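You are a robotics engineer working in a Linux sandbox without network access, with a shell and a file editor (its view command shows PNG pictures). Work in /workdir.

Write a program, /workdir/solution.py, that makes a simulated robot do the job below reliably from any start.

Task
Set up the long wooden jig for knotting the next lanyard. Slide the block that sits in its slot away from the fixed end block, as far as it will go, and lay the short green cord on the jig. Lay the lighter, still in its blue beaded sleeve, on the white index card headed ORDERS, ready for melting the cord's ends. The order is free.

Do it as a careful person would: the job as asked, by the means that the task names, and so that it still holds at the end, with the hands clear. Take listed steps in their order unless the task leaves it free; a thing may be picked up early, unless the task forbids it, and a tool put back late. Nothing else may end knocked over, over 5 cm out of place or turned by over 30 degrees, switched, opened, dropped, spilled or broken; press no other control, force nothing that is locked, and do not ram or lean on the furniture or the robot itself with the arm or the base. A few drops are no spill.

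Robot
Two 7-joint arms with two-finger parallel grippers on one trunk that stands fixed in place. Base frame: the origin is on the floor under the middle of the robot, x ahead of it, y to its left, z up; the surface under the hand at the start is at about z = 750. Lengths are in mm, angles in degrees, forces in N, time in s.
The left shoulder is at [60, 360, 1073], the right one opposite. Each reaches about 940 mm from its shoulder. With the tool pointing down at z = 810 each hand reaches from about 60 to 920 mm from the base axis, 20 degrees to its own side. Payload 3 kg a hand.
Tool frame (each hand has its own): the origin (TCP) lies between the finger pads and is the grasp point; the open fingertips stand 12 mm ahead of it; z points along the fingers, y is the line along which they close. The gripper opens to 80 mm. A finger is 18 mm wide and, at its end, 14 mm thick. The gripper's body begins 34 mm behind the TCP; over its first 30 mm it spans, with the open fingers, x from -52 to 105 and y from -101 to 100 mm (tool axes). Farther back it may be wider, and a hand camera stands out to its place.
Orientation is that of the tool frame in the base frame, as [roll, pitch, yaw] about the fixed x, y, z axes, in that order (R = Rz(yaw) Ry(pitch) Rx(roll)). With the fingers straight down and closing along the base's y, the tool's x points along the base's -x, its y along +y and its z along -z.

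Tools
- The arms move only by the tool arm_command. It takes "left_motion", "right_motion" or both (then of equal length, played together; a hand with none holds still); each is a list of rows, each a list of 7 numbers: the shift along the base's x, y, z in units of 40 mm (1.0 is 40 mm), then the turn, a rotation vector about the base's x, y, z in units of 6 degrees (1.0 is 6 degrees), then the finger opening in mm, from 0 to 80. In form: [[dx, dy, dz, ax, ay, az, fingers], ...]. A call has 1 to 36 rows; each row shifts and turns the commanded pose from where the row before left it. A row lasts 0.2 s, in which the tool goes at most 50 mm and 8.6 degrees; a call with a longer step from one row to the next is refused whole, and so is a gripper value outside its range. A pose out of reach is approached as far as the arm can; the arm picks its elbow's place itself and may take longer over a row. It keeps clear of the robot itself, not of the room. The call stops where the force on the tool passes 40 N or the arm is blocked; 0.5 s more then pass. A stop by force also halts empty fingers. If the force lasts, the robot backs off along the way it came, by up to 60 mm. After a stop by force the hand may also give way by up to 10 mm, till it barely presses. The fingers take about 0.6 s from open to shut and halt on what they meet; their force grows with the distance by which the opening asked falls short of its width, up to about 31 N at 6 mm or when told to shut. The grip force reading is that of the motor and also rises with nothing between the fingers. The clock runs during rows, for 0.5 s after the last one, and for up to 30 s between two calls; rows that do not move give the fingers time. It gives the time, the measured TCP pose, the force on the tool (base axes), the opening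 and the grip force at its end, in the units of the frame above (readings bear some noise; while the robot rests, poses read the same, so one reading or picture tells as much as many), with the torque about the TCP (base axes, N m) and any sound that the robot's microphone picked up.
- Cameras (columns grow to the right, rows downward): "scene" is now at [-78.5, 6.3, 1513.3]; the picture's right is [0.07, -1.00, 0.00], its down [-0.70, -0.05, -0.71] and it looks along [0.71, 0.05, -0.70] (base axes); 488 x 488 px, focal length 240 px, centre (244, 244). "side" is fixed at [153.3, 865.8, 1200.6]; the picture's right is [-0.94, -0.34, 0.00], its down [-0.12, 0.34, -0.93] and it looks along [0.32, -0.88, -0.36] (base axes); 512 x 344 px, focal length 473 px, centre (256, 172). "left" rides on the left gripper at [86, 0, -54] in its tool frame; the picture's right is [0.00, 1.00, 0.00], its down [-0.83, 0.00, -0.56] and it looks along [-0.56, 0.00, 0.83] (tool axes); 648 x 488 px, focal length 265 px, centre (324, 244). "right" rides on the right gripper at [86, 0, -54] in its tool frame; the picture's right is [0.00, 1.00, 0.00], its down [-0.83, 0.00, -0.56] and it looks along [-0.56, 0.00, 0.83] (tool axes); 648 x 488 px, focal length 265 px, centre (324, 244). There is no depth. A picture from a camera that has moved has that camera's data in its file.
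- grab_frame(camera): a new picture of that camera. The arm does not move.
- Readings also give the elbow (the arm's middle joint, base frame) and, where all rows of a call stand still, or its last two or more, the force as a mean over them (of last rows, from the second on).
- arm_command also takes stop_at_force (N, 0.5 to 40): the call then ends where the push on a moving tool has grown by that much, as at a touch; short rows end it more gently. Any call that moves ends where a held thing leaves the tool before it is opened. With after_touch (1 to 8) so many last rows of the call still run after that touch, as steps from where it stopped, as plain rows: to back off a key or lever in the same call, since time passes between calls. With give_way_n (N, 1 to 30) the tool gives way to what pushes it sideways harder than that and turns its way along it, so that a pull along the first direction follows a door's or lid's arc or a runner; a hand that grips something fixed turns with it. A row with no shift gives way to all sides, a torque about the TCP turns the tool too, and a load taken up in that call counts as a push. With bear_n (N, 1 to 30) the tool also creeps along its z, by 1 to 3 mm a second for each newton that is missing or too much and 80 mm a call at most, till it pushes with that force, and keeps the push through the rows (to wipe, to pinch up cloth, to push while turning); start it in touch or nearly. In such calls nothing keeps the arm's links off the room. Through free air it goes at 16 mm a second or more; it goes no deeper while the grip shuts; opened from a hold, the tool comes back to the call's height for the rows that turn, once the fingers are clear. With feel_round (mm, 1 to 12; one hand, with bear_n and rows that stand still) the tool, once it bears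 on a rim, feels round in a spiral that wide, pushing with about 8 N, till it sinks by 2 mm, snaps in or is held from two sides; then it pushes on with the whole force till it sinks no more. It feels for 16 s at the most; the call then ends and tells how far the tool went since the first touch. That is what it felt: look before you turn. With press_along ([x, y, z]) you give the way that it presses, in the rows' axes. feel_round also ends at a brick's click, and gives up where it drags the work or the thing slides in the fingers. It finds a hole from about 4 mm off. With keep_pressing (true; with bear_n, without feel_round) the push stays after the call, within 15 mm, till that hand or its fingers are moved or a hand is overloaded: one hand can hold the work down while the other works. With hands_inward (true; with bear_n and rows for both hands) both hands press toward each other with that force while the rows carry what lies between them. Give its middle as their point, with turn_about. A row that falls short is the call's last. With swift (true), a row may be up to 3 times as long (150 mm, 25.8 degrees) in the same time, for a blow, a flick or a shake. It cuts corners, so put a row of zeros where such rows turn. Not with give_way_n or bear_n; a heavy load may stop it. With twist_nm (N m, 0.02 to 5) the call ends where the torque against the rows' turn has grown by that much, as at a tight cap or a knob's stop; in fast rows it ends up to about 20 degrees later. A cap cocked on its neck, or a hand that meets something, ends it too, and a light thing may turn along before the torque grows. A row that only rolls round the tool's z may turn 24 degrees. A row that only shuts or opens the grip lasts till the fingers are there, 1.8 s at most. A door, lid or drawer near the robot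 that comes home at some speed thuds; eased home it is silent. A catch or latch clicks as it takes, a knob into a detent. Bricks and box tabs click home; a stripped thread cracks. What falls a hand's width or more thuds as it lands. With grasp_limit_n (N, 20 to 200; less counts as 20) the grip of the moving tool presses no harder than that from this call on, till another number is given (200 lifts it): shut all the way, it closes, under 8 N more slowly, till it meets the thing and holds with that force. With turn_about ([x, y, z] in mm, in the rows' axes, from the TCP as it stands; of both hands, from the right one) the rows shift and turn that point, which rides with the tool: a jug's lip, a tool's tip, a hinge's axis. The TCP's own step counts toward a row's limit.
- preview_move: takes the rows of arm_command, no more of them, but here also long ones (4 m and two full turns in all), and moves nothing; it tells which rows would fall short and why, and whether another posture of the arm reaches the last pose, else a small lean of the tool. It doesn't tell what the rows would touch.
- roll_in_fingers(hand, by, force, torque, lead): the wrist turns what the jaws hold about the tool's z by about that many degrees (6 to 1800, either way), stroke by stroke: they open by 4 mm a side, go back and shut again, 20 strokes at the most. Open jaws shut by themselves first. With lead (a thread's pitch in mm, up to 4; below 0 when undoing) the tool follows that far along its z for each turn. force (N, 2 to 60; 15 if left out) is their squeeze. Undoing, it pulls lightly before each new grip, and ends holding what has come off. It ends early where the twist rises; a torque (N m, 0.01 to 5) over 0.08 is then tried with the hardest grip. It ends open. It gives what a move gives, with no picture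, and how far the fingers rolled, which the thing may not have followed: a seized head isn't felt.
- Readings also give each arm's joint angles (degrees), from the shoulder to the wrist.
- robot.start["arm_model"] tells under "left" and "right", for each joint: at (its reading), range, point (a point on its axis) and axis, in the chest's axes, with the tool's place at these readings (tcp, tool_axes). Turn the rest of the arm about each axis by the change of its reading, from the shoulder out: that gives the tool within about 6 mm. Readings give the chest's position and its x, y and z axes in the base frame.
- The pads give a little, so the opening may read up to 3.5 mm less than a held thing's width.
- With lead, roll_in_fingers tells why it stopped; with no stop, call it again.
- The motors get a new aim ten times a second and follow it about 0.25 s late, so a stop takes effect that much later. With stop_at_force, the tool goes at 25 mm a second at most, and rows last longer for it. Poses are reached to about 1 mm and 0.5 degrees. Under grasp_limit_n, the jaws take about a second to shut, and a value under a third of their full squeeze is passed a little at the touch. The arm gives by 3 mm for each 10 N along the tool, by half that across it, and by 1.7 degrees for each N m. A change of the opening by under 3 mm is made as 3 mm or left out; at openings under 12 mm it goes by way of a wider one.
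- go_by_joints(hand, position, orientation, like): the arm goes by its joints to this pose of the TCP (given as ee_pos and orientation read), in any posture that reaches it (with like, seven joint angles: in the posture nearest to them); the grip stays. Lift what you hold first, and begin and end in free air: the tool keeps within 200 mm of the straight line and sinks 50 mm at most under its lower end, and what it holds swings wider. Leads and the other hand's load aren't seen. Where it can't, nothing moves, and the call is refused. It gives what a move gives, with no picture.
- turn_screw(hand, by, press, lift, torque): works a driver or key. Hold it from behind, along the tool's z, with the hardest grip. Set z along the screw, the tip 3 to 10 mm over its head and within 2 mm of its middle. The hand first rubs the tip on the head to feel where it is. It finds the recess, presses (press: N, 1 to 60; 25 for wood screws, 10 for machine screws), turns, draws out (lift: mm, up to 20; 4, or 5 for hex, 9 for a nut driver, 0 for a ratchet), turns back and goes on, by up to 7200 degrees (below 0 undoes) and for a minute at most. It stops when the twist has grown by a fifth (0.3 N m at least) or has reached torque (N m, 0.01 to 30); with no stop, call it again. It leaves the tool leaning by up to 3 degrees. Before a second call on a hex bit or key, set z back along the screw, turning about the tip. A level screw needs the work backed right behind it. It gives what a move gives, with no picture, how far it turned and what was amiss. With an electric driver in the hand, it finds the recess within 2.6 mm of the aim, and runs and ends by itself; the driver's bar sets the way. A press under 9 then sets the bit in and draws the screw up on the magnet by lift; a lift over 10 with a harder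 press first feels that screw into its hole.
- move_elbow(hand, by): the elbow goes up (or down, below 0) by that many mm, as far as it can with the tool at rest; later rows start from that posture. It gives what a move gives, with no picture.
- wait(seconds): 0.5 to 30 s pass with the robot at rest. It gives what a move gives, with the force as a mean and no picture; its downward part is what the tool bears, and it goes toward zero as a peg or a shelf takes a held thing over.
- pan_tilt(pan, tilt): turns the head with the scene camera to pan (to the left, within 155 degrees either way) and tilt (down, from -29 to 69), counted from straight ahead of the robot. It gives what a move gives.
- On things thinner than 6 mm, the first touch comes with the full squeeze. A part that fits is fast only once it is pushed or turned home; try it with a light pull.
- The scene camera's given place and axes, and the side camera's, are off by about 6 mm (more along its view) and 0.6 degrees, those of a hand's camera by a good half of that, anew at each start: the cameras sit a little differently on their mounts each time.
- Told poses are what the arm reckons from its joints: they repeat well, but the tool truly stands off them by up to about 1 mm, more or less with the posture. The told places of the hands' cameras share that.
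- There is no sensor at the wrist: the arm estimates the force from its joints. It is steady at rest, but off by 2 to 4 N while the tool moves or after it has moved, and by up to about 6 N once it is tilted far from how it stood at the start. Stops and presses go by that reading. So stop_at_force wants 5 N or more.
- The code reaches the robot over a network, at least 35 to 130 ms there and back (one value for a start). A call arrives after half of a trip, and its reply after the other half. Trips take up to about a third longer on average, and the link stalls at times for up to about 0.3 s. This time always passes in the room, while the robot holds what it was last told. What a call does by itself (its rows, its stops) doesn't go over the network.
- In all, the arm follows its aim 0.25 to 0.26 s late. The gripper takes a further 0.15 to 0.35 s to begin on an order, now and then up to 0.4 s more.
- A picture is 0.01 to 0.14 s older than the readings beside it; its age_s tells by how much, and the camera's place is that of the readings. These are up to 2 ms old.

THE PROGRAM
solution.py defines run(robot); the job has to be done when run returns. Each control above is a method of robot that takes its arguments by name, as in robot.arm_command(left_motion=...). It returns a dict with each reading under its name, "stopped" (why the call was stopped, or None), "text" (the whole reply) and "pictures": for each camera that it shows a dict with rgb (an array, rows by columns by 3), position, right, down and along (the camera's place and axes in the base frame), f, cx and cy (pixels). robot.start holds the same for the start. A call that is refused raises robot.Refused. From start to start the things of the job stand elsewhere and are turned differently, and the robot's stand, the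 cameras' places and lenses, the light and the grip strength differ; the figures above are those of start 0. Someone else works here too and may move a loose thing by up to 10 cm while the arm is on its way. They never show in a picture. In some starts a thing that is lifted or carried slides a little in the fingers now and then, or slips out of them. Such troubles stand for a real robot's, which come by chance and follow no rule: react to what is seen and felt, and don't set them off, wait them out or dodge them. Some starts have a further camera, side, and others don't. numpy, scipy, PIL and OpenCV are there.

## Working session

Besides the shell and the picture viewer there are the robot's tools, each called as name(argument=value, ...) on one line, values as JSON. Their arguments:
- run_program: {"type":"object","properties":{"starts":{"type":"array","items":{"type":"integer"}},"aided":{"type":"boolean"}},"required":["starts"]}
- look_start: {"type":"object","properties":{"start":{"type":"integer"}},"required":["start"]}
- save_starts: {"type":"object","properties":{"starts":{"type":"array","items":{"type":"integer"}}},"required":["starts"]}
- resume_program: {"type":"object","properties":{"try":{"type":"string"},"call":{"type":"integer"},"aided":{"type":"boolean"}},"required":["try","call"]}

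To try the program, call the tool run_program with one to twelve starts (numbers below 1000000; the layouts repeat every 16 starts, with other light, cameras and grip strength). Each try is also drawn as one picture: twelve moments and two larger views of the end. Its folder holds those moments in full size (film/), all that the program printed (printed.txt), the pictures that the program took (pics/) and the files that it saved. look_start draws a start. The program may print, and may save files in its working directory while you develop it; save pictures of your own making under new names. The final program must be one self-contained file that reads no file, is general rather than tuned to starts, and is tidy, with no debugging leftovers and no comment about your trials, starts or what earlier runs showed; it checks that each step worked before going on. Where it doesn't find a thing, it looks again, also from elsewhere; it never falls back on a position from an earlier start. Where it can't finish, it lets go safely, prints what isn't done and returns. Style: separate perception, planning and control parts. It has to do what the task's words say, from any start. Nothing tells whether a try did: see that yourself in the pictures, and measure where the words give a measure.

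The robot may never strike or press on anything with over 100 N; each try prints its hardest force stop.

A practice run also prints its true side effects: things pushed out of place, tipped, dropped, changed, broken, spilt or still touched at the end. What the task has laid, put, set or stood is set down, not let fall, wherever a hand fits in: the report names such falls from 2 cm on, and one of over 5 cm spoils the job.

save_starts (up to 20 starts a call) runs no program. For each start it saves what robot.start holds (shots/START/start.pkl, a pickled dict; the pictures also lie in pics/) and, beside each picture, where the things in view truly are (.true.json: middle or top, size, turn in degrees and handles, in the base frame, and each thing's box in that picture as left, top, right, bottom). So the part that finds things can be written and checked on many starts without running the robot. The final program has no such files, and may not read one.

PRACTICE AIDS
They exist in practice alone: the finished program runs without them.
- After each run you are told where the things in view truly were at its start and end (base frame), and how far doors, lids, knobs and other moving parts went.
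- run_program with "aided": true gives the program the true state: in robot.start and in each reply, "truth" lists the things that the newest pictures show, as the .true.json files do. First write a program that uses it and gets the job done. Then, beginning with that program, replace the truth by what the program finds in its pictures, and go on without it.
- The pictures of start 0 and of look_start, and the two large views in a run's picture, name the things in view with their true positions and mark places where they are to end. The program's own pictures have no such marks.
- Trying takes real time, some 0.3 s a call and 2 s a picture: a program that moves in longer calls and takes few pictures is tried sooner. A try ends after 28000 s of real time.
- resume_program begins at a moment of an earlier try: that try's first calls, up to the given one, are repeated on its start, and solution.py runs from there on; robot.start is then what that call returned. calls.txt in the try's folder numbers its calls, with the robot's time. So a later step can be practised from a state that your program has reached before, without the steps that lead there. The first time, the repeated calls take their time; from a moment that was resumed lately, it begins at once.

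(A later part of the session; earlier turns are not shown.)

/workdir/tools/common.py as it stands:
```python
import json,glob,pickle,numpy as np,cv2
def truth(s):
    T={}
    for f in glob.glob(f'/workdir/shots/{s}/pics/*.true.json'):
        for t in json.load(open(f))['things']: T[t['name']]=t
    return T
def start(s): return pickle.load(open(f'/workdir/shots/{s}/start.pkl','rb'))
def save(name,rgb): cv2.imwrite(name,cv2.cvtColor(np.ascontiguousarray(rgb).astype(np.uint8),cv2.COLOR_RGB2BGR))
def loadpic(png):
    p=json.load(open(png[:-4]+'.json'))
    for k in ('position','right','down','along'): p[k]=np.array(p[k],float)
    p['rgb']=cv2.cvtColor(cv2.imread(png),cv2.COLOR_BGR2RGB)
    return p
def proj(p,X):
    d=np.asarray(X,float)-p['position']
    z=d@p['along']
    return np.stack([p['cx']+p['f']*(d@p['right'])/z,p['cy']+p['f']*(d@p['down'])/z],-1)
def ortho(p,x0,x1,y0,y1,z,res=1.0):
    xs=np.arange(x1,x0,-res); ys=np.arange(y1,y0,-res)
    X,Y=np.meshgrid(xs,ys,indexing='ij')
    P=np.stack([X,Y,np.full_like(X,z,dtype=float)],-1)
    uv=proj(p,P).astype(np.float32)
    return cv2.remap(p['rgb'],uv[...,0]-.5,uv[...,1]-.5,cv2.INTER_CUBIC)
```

View /tmp/m0.png

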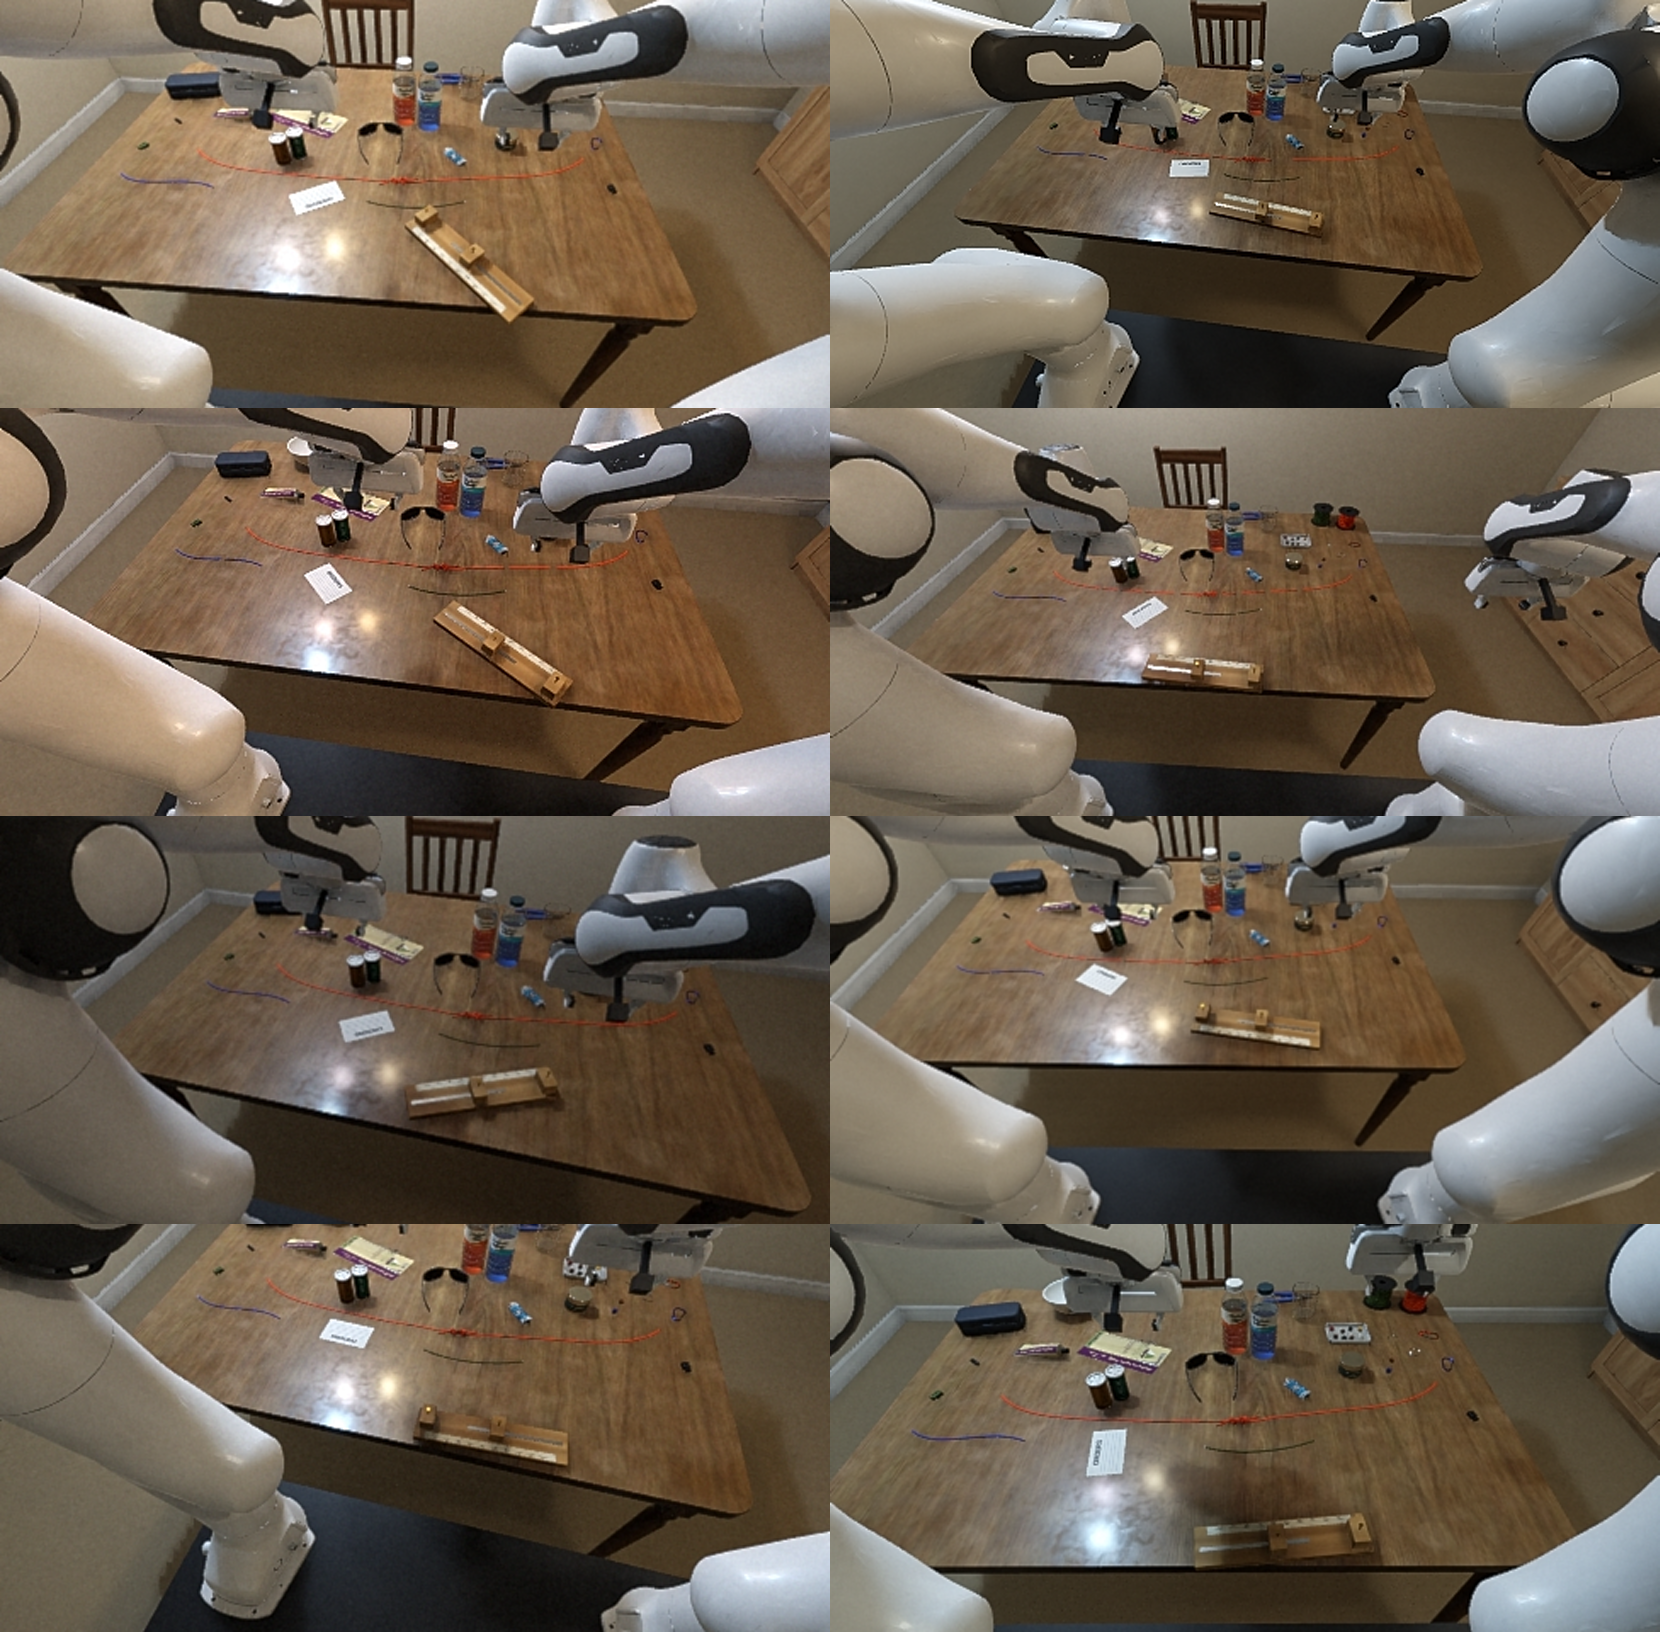

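View /tmp/m1.png

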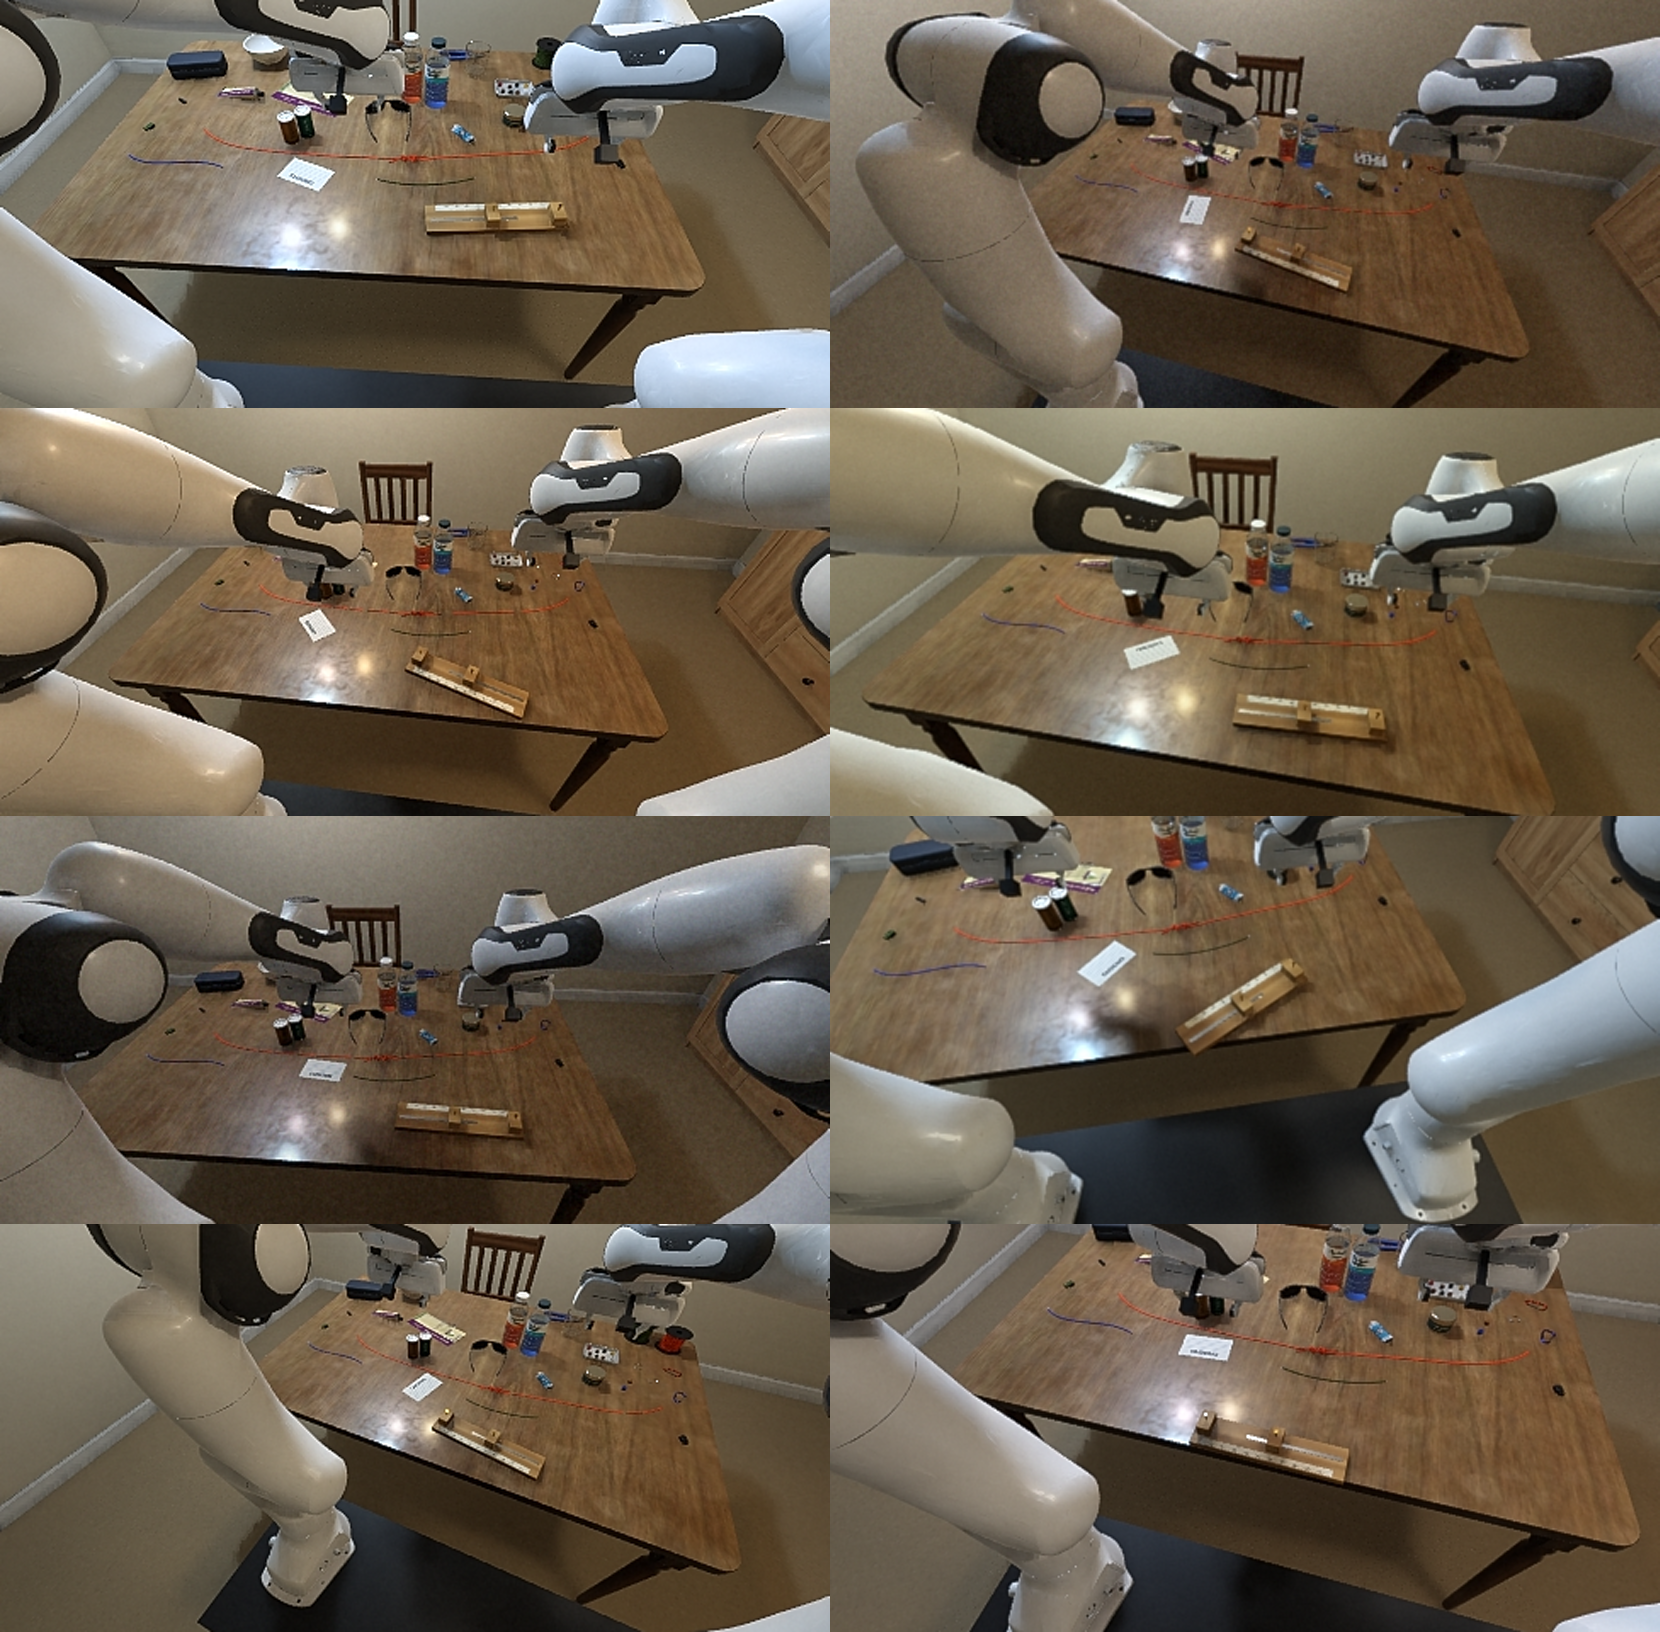

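```bash
cd /workdir/tools; python3 -c "
from common import *
p=start(8)['pictures']['right']
save('/tmp/a.png',cv2.resize(p['rgb'],None,fx=2,fy=2,interpolation=cv2.INTER_CUBIC))
p=start(12)['pictures']['side']
save('/tmp/b.png',cv2.resize(p['rgb'],None,fx=2.5,fy=2.5,interpolation=cv2.INTER_CUBIC))
"
```

```text
(no output)
```

View /tmp/a.png

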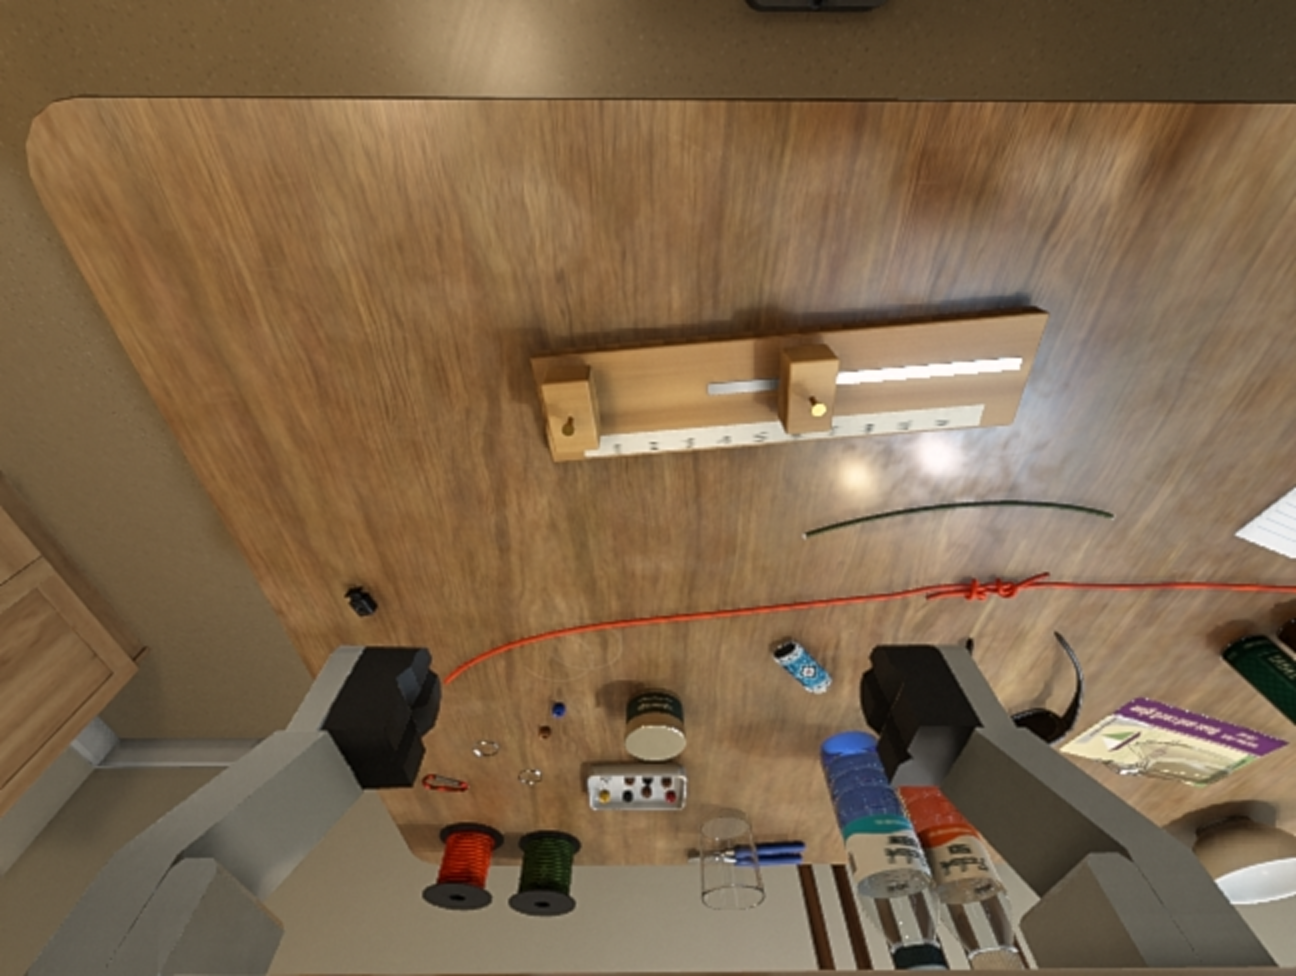

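View /tmp/b.png

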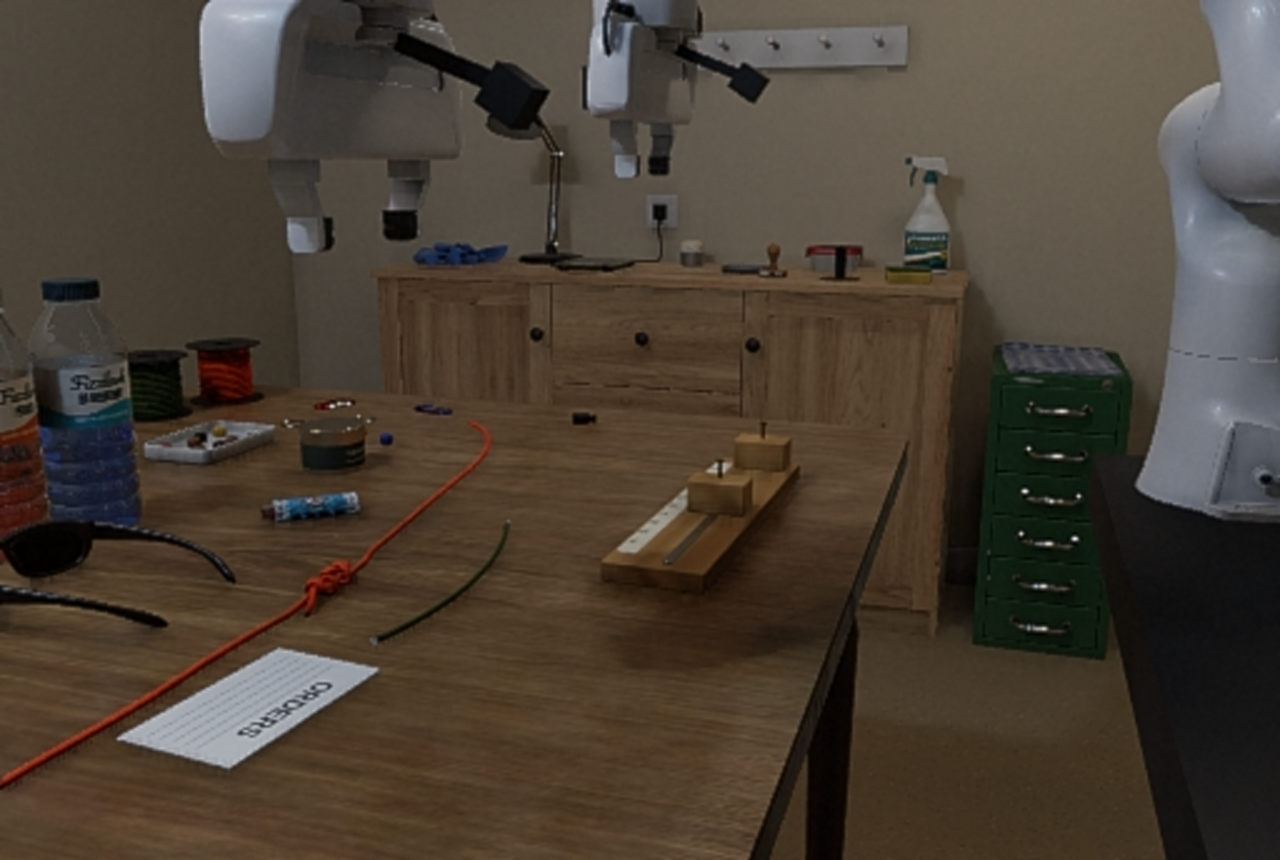

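```bash
cd /workdir; cat > tools/lib0.py <<'E'
import numpy as np, json
from scipy.spatial.transform import Rotation as Rot
def rotm(rpy): return Rot.from_euler('xyz',rpy,degrees=True).as_matrix()
DOWN=np.diag([-1.,1,-1])
def down(yaw,pitch=0):
    return Rot.from_euler('z',yaw,degrees=True).as_matrix()@Rot.from_euler('y',pitch,degrees=True).as_matrix()@DOWN
class B:
    def __init__(s,robot):
        s.r=robot; s.st=robot.start; s.grip={'left':80,'right':80}; s.T={}
        s.upd(robot.start)
    def upd(s,r):
        if 'left_ee_pos' in r: s.st=r
        t=r.get('truth')
        if t:
            for x in (t['things'] if isinstance(t,dict) else t): s.T[x['name']]=x
        return r
    def pose(s,h): return np.array(s.st[h+'_ee_pos']),rotm(s.st[h+'_orientation'])
    def rows(s,h,p,R,step=40,g=None,n=None):
        p0,R0=s.pose(h)
        if R is None: R=R0
        d=np.array(p,float)-p0; w=Rot.from_matrix(R@R0.T).as_rotvec(degrees=True)
        n=n or max(1,int(np.ceil(max(np.linalg.norm(d)/step,np.linalg.norm(w)/8))))
        if g is not None: s.grip[h]=g
        return [[*map(float,d/n/40),*map(float,w/n/6),s.grip[h]]]*n
    def cmd(s,h,rows,**k):
        r=s.upd(s.r.arm_command(**{h+'_motion':rows},**k))
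        print(h,r['time_s'],r[h+'_ee_pos'],r[h+'_orientation'],'F',r[h+'_wrist_force'],'w',r[h+'_grip_width'],r[h+'_grip_force'],r['stopped'],list(r.get('pictures',{})))
        return r
    def go(s,h,p,R=None,step=40,g=None,**k):
        return s.cmd(h,s.rows(h,p,R,step,g),**k)
    def fingers(s,h,g,n=4,**k):
        s.grip[h]=g
        return s.cmd(h,[[0,0,0,0,0,0,g]]*n,**k)
    def pic(s,c): return s.upd(s.r.grab_frame(camera=c))['pictures'][c]
    def look(s,h,target,dist,yaw,pitch):
        R=down(yaw,pitch)
        al=R@np.array([-0.5635,0,0.826]); 
        cam=np.array(target)-al*dist
        p=cam-R@np.array([86,0,-54])
        r=s.go(h,p,R); return s.pic(h)
E
cat tools/lib0.py > solution.py; cat >> solution.py <<'E'
def run(robot):
    b=B(robot)
    print(type(robot.start.get('truth')), list(b.T))
    j=b.T['bracelet jig']; c=np.array(j['centre']); 
    r=b.go('left',[450,350,1050],down(0)); print(r['text']); print(list(r))
    r=robot.preview_move(right_motion=b.rows('right',[825,-101,760],down(40),n=1)); print(r)
    r=robot.preview_move(right_motion=b.rows('right',[825,-101,760],down(20,-25),n=1)); print(r)
    b.look('right',c,300,0,30)
    b.look('right',c+[0,-110,0],190,0,30)
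    b.look('right',c+[0,0,0],190,0,30)
    b.look('right',c+[0,110,0],190,0,30)
    b.look('right',c+[0,0,0],260,0,-10)
    b.look('right',c+[0,0,0],280,70,-10)
    b.look('right',b.T['paracord offcut']['centre'],220,0,10)
    b.look('right',[825,-101,758],190,20,-5)
    b.look('right',[825,-101,758],160,40,0)
    b.look('left',b.T['index card']['centre'],220,0,10)
    print(b.T)
E
```

```text
(no output)
```

run_program(starts=[8], aided=true)

```text
start 8: the program ran to its end; ended at 21 s after 23 calls; force stops 0; side effects: none; picture: runs/002_start8/film.png
truly, at the start (base frame, mm): index card middle [644.0, 314.0, 751.0], turned 69.0 degrees; sliding block middle [512.0, -156.0, 780.0], slid to 0.0 (shut 0.0, open 102.0); paracord offcut middle [632.0, -1.0, 752.0]; bracelet jig middle [521.0, -168.0, 780.0], turned 95.0 degrees; paracord middle [730.0, 303.0, 753.0]; shaker lid middle [806.0, 348.0, 831.0], turned -70.0 degrees; salt dial middle [807.0, 348.0, 830.0], turned to 0.0 degrees (shut 0.0, open 90.0); shaker lid middle [776.0, 386.0, 831.0], turned -52.0 degrees; pepper dial middle [776.0, 386.0, 830.0], turned to 90.0 degrees (shut 0.0, open 90.0); left sunglasses arm middle [846.0, 177.0, 773.0], turned to -0.0 degrees (shut 0.0, open 82.0); salt shaker middle [806.0, 348.0, 791.0], turned -70.0 degrees; pepper shaker middle [776.0, 386.0, 791.0], turned -52.0 degrees; paracord middle [753.0, -165.0, 753.0]; right sunglasses arm middle [861.0, 56.0, 773.0], turned to 0.0 degrees (shut 0.0, open 90.0)
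truly, at the end (base frame, mm): lighter middle [829.0, -97.0, 758.0], turned 130.0 degrees; index card middle [644.0, 314.0, 751.0], turned 69.0 degrees; sliding block middle [512.0, -156.0, 780.0], slid to 0.0 (shut 0.0, open 102.0); paracord offcut middle [632.0, -1.0, 752.0]; bracelet jig middle [521.0, -168.0, 780.0], turned 95.0 degrees; beaded sleeve middle [825.0, -101.0, 758.0], turned 130.0 degrees; spark wheel middle [855.0, -72.0, 758.0], turned to 0.0 degrees (shut 0.0, open 360.0); paracord middle [753.0, -165.0, 753.0]; paracord middle [730.0, 303.0, 753.0]; candle lid middle [900.0, -250.0, 791.0], turned -90.0 degrees; shaker lid middle [776.0, 386.0, 831.0], turned -52.0 degrees; pepper dial middle [776.0, 386.0, 830.0], turned to 90.0 degrees (shut 0.0, open 90.0); right sunglasses arm middle [861.0, 56.0, 773.0], turned to 0.0 degrees (shut 0.0, open 90.0); candle tin middle [900.0, -250.0, 771.0], turned -90.0 degrees; sports drink bottle middle [983.0, -17.0, 852.0], turned -110.0 degrees; shaker lid middle [806.0, 348.0, 831.0], turned -70.0 degrees
truly, parts that move: sliding block slides from 0 (shut) to 102 (open) mm: 0 at the start, 0 to 0 on the way, 0 at the end; salt dial turns from 0 (shut) to 90 (open) degrees: 0 at the start, 0 to 0 on the way, 0 at the end; pepper dial turns from 0 (shut) to 90 (open) degrees: 90 at the start, 90 to 90 on the way, 90 at the end; left sunglasses arm turns from 0 (shut) to 82 (open) degrees: -0 at the start, -0 to -0 on the way, -0 at the end; right sunglasses arm turns from 0 (shut) to 90 (open) degrees: 0 at the start, 0 to 0 on the way, 0 at the end; black plunger slides from 0 (shut) to 4 (open) mm: -0 at the start, -0 to -0 on the way, -0 at the end; spark wheel turns from 0 (shut) to 360 (open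) degrees: 0 at the start, 0 to 0 on the way, 0 at the end
 773.0], 'handles': [[818.0, 170.0, 772.0]], 'moves': 'turns', 'axis': [0.0, 0.0, 1.0], 'pivot': [893.0, 187.0, 778.0], 'now': -0.0, 'shut_open': [0.0, 82.0]}, 'salt shaker': {'name': 'salt shaker', 'centre': [806.0, 348.0, 791.0], 'size': [42.0, 42.0, 82.0], 'yaw': -70.0, 'tilt': 0, 'foot_top_z': [750.0, 831.0]}, 'pepper shaker': {'name': 'pepper shaker', 'centre': [776.0, 386.0, 791.0], 'size': [42.0, 42.0, 82.0], 'yaw': -52.0, 'tilt': 0, 'foot_top_z': [750.0, 831.0]}, 'right sunglasses arm': {'name': 'right sunglasses arm', 'centre': [861.0, 56.0, 773.0], 'handles': [[833.0, 54.0, 774.0]], 'moves': 'turns', 'axis': [0.0, 0.0, -1.0], 'pivot': [911.0, 60.0, 778.0], 'now': 0.0, 'shut_open': [0.0, 90.0]}, 'beaded sleeve': {'name': 'beaded sleeve', 'centre': [825.0, -101.0, 758.0], 'size': [29.0, 16.0, 69.0], 'yaw': 130.0, 'tilt': 90, 'foot_top_z': [750.0, 766.0]}, 'candle lid': {'name': 'candle lid', 'centre': [900.0, -250.0, 791.0], 'size': [67.0, 66.0, 9.0], 'yaw': -90.0, 'tilt': 0, 'foot_top_z': [786.0, 795.0]}, 'candle tin': {'name': 'candle tin', 'centre': [900.0, -250.0, 771.0], 'size': [62.0, 62.0, 42.0], 'yaw': -90.0, 'tilt': 0, 'foot_top_z': [750.0, 792.0]}, 'black plunger': {'name': 'black plunger', 'centre': [724.0, -521.0, 756.0], 'handles': [[717.0, -523.0, 756.0]], 'moves': 'slides', 'axis': [0.97, 0.26, 0.0], 'now': -0.0, 'shut_open': [0.0, 4.0]}, 'cord lock': {'name': 'cord lock', 'centre': [735.0, -519.0, 756.0], 'size': [16.0, 12.0, 20.0], 'yaw': -75.0, 'tilt': 90, 'foot_top_z': [750.0, 762.0]}, 'bead': {'name': 'bead', 'centre': [900.0, -355.0, 755.0], 'size': [15.0, 15.0, 11.0], 'yaw': -90.0, 'tilt': 0, 'foot_top_z': [750.0, 761.0]}, 'sunglasses': {'name': 'sunglasses', 'centre': [920.0, 126.0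, 771.0], 'size': [133.0, 32.0, 42.0], 'yaw': -82.0, 'tilt': 0, 'foot_top_z': [750.0, 792.0]}, 'sports drink bottle': {'name': 'sports drink bottle', 'centre': [983.0, -17.0, 852.0], 'size': [74.0, 74.0, 204.0], 'yaw': -110.0, 'tilt': 0, 'foot_top_z': [750.0, 954.0]}, 'bottle cap': {'name': 'bottle cap', 'centre': [1002.0, 61.0, 950.0], 'size': [41.0, 41.0, 15.0], 'yaw': -80.0, 'tilt': 0, 'foot_top_z': [942.0, 957.0]}, 'lighter': {'name': 'lighter', 'centre': [829.0, -97.0, 758.0], 'size': [24.0, 12.0, 76.0], 'yaw': 130.0, 'tilt': 90, 'foot_top_z': [752.0, 764.0]}, 'spark wheel': {'name': 'spark wheel', 'centre': [855.0, -72.0, 758.0], 'moves': 'turns', 'axis': [0.0, 0.0, 1.0], 'pivot': [855.0, -72.0, 758.0], 'now': 0.0, 'shut_open': [0.0, 360.0]}}
```

```bash
cd /workdir; ls runs/002_start8 runs/002_start8/*/; cut -c1-700 runs/002_start8/printed.txt | head -60; cat runs/002_start8/calls.txt | cut -c1-150|head -8
```

```text
runs/002_start8:
calls.txt
film
film.png
pics
printed.txt
solution.py

runs/002_start8/film/:
00_0s.png
01_0s.png
02_6s.png
03_6s.png
04_6s.png
05_13s.png
06_13s.png
07_19s.png
08_19s.png
09_19s.png
10_21s.png
11_21s.png

runs/002_start8/pics/:
000_left.json
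000_left.png
000_right.json
000_right.png
000_scene.json
000_scene.png
000_side.json
000_side.png
005_right.json
005_right.png
007_right.json
007_right.png
010_right.json
010_right.png
012_right.json
012_right.png
014_right.json
014_right.png
017_right.json
017_right.png
019_right.json
019_right.png
021_right.json
021_right.png
024_right.json
024_right.png
026_left.json
026_left.png
<class 'list'> ['index card', 'sliding block', 'paracord offcut', 'bracelet jig', 'paracord', 'shaker lid', 'salt dial', 'pepper dial', 'left sunglasses arm', 'salt shaker', 'pepper shaker', 'right sunglasses arm']
left 1.8 [450.0, 350.6, 1049.4] [-179.8, 0.1, 179.9] F [0.0, -1.2, -1.5] w 79.9 0.1 None []
time_s: 1.8
left_ee_pos: [450.0, 350.6, 1049.4]
left_orientation: [-179.8, 0.1, 179.9]
left_wrist_force: [0.0, -1.2, -1.5]
left_torque: [0.32, -0.33, 0.01]
left_grip_width: 79.9
left_grip_force: 0.1
left_joint angles: [7.9, -26.6, -6.4, 148.8, -3.2, 57.5, 3.8]
left_elbow: [-5.9, 378.1, 1392.0]
right_ee_pos: [454.5, -260.5, 1048.1]
right_orientation: [-180.0, 0.0, 179.9]
right_wrist_force: [-1.0, -0.1, 0.4]
right_torque: [-0.01, -0.18, -0.12]
right_grip_width: 79.9
right_grip_force: 0.0
right_joint angles: [6.4, -23.3, 7.5, 146.2, 3.6, 56.9, 11.4]
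right_elbow: [10.0, -355.0, 1396.0]
left joints allow a turn about the tool's z of: [260.0, -170.0]
chest position: [0.3, -0.2, 1073.2]
chest axes: [[1.0, 0.0001, -0.0002], [-0.0001, 1.0, 0.0001], [0.0002, -0.0001, 1.0]]
head pan, tilt: [3.4, 48.2]
['stopped', 'text', 'time_s', 'left_ee_pos', 'left_orientation', 'left_wrist_force', 'left_torque', 'left_grip_width', 'left_grip_force', 'left_joint angles', 'left_elbow', 'right_ee_pos', 'right_orientation', 'right_wrist_force', 'right_torque', 'right_grip_width', 'right_grip_force', 'right_joint angles', 'right_elbow', "left joints allow a turn about the tool's z of", 'chest position', 'chest axes', 'head pan, tilt', 'truth', 'pictures']
{'stopped': None, 'text': 'right hand would fall short: row 1 (row 1: the arm is stretched; short by 9.0 mm and 1.0 degrees; no clear posture reaches the last pose from here; it does with the tool turned by [19.0, -23.0, 0.0] degrees about the base axes)', 'right hand would fall short': 'row 1 (row 1: the arm is stretched; short by 9.0 mm and 1.0 degrees; no clear posture reaches the last pose from here; it does with the tool turned by [19.0, -23.0, 0.0] degrees about the base axes)', 'truth': [{'name': 'index card', 'centre': [644.0, 314.0, 751.0], 'size': [127.0, 76.0, 2.0], 'yaw': 69.0, 'tilt': 0, 'foot_top_z': [750.0, 752.0]}, {'name': 'sliding block', 'centre': [512.0, -156.0, 780.0], '
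{'stopped': None, 'text': 'every row is in reach', 'every row is in reach': '', 'truth': [{'name': 'index card', 'centre': [644.0, 314.0, 751.0], 'size': [127.0, 76.0, 2.0], 'yaw': 69.0, 'tilt': 0, 'foot_top_z': [750.0, 752.0]}, {'name': 'sliding block', 'centre': [512.0, -156.0, 780.0], 'handles': [[512.0, -156.0, 784.0]], 'moves': 'slides', 'axis': [-0.09, 1.0, 0.0], 'now': 0.0, 'shut_open': [0.0, 102.0]}, {'name': 'paracord offcut', 'centre': [632.0, -1.0, 752.0], 'corners': [[656.0, -125.0, 752.0], [636.0, 125.0, 752.0], [636.0, 125.0, 752.0], [656.0, -125.0, 752.0]], 'top_z': 752.0}, {'name': 'bracelet jig', 'centre': [521.0, -168.0, 780.0], 'size': [330.0, 80.0, 60.0], 'yaw': 95.0, 'ti
right 3.4 [546.4, -167.7, 989.2] [-180.0, -30.1, 180.0] F [-0.3, 2.7, 1.1] w 79.9 0.1 None []
right 4.9 [553.6, -277.8, 880.3] [179.8, -30.0, 180.0] F [-1.6, 1.3, 0.6] w 79.9 0.1 None []
right 6.1 [554.7, -168.9, 879.2] [-179.8, -30.0, 179.9] F [-0.2, 1.3, 0.5] w 79.9 0.1 None []
right 7.3 [553.5, -57.2, 879.9] [-179.8, -30.0, 179.9] F [-1.0, -0.1, 1.1] w 79.9 0.1 None []
right 10.0 [434.8, -168.6, 927.8] [179.6, 10.1, -179.8] F [-0.2, -0.8, -0.8] w 79.9 0.1 None []
right 13.2 [485.4, -262.9, 942.6] [-179.7, 10.3, -110.0] F [-1.2, 2.0, 0.5] w 79.9 0.0 None []
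right 15.8 [616.2, -1.1, 884.2] [-179.9, -10.3, -179.9] F [-1.5, 0.3, -0.2] w 79.9 0.0 None []
right 17.7 [796.8, -111.2, 859.4] [179.6, 5.0, -159.9] F [-0.8, 0.2, 1.1] w 79.9 0.1 None []
right 19.1 [821.9, -103.8, 836.0] [-179.9, 0.1, -140.2] F [1.1, 0.9, -0.1] w 79.9 0.1 None []
left 21.1 [628.5, 314.2, 882.7] [-180.0, -10.0, 179.9] F [-0.5, 1.5, 0.1] w 79.9 0.0 None []
{'index card': {'name': 'index card', 'centre': [644.0, 314.0, 751.0], 'size': [127.0, 76.0, 2.0], 'yaw': 69.0, 'tilt': 0, 'foot_top_z': [750.0, 752.0]}, 'sliding block': {'name': 'sliding block', 'centre': [512.0, -156.0, 780.0], 'handles': [[512.0, -156.0, 784.0]], 'moves': 'slides', 'axis': [-0.09, 1.0, 0.0], 'now': 0.0, 'shut_open': [0.0, 102.0]}, 'paracord offcut': {'name': 'paracord offcut', 'centre': [632.0, -1.0, 752.0], 'corners': [[656.0, -125.0, 752.0], [636.0, 125.0, 752.0], [636.0, 125.0, 752.0], [656.0, -125.0, 752.0]], 'top_z': 752.0}, 'bracelet jig': {'name': 'bracelet jig', 'centre': [521.0, -168.0, 780.0], 'size': [330.0, 80.0, 60.0], 'yaw': 95.0, 'tilt': 0, 'foot_top_z': [
1 1.8 s arm_command
2 1.9 s preview_move
3 1.9 s preview_move
4 3.4 s arm_command
5 3.5 s grab_frame
6 4.9 s arm_command
7 4.9 s grab_frame
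8 6.1 s arm_command
```

```bash
cd /workdir/tools; cat > mont.py <<'E'
import sys,cv2,numpy as np
out=sys.argv[1]; cols=int(sys.argv[2]); sc=float(sys.argv[3]); fs=sys.argv[4:]
ims=[]
for f in fs:
    i=cv2.imread(f); i=cv2.resize(i,None,fx=sc,fy=sc,interpolation=cv2.INTER_CUBIC if sc>1 else cv2.INTER_AREA)
    cv2.putText(i,'/'.join(f.split('/')[-3::2]),(4,14),0,.5,(0,255,255),1); ims.append(i)
h=max(i.shape[0] for i in ims); w=max(i.shape[1] for i in ims)
ims=[cv2.copyMakeBorder(i,0,h-i.shape[0],0,w-i.shape[1],0) for i in ims]
while len(ims)%cols: ims.append(np.zeros_like(ims[0]))
cv2.imwrite(out,np.vstack([np.hstack(ims[i:i+cols]) for i in range(0,len(ims),cols)]))
E
cd ../runs/002_start8/pics; python3 /workdir/tools/mont.py /tmp/a.png 3 1 005_right.png 007_right.png 010_right.png 012_right.png 014_right.png 017_right.png 019_right.png 024_right.png 026_left.png
```

```text
(no output)
```

View /tmp/a.png

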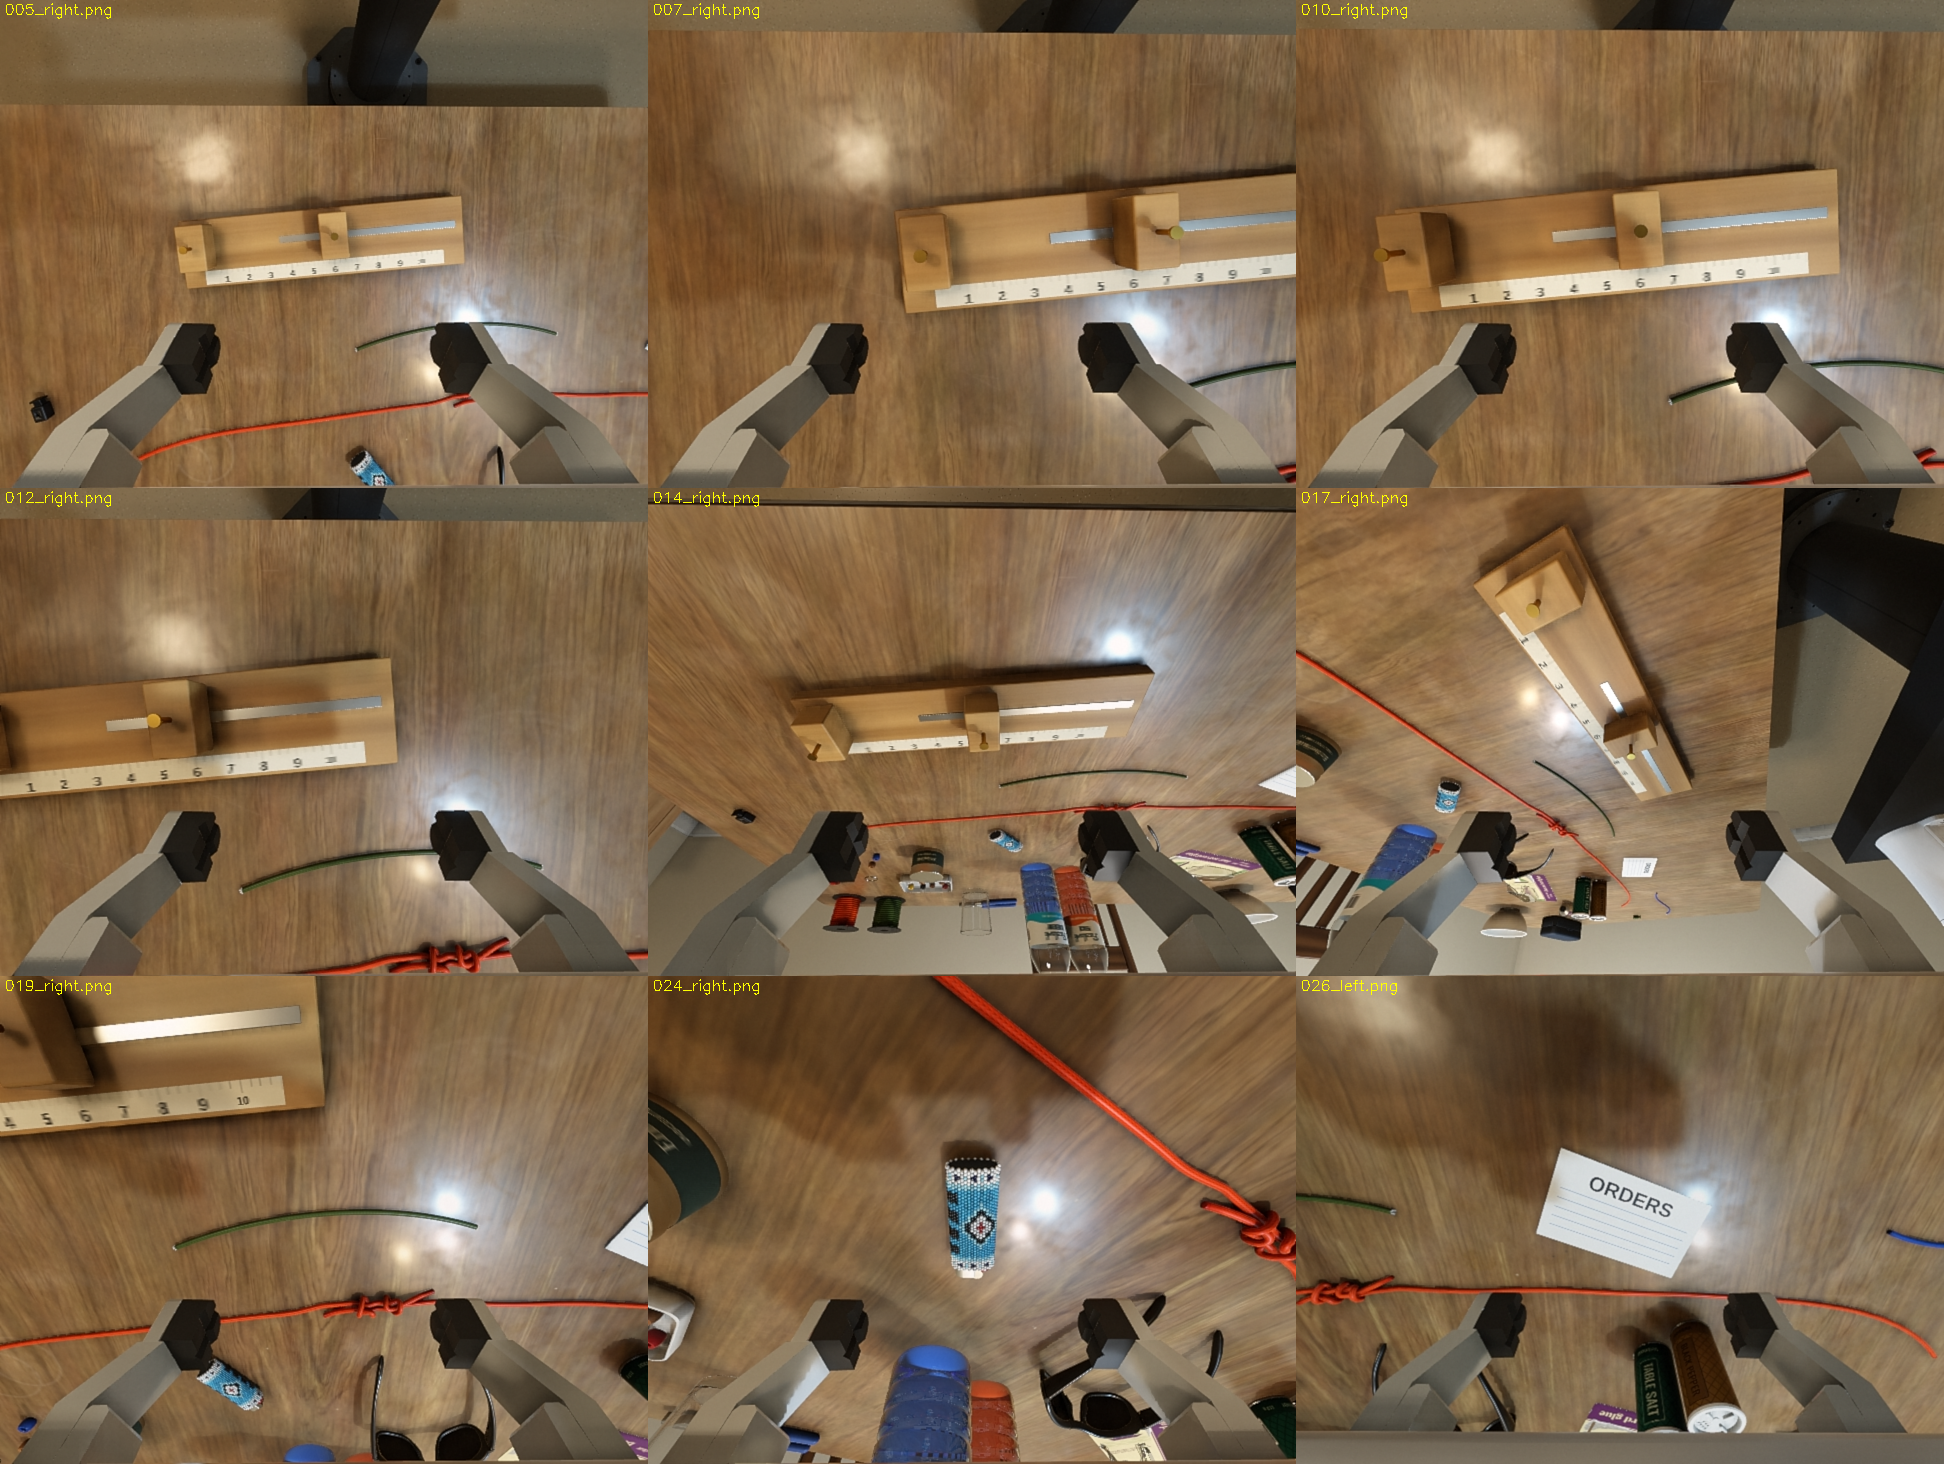

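```bash
cd /workdir/tools; cat > meas.py <<'E'
from common import *
D='/workdir/runs/002_start8/pics/'
c=np.array([521,-168.]); a=np.radians(95.1); U=np.array([np.cos(a),np.sin(a)]); V=np.array([-U[1],U[0]])
def rect(p,z,res=.25):
    us=np.arange(-185,185,res); vs=np.arange(55,-55,-res)
    uu,vv=np.meshgrid(us,vs)
    P=np.concatenate([c+uu[...,None]*U+vv[...,None]*V,np.full(uu.shape+(1,),z)],-1)
    uv=proj(p,P).astype(np.float32)
    im=cv2.remap(p['rgb'],uv[...,0]-.5,uv[...,1]-.5,cv2.INTER_CUBIC)
    for u in range(-180,181,20):
        x=int((u+185)/res); cv2.line(im,(x,0),(x,10),(0,255,255)); cv2.putText(im,str(u),(x-10,22),0,.4,(0,255,255))
    for v in range(-50,51,10):
        y=int((55-v)/res); cv2.line(im,(0,y),(10,y),(0,255,255)); cv2.putText(im,str(v),(12,y+4),0,.4,(0,255,255))
    return im
P=[loadpic(D+n+'_right.png') for n in('010','007','014')]
save('/tmp/a.png',np.vstack([rect(P[0],766),rect(P[2],766),rect(P[0],794),rect(P[1],794)]))
E
python3 meas.py
```

```text
(no output)
```

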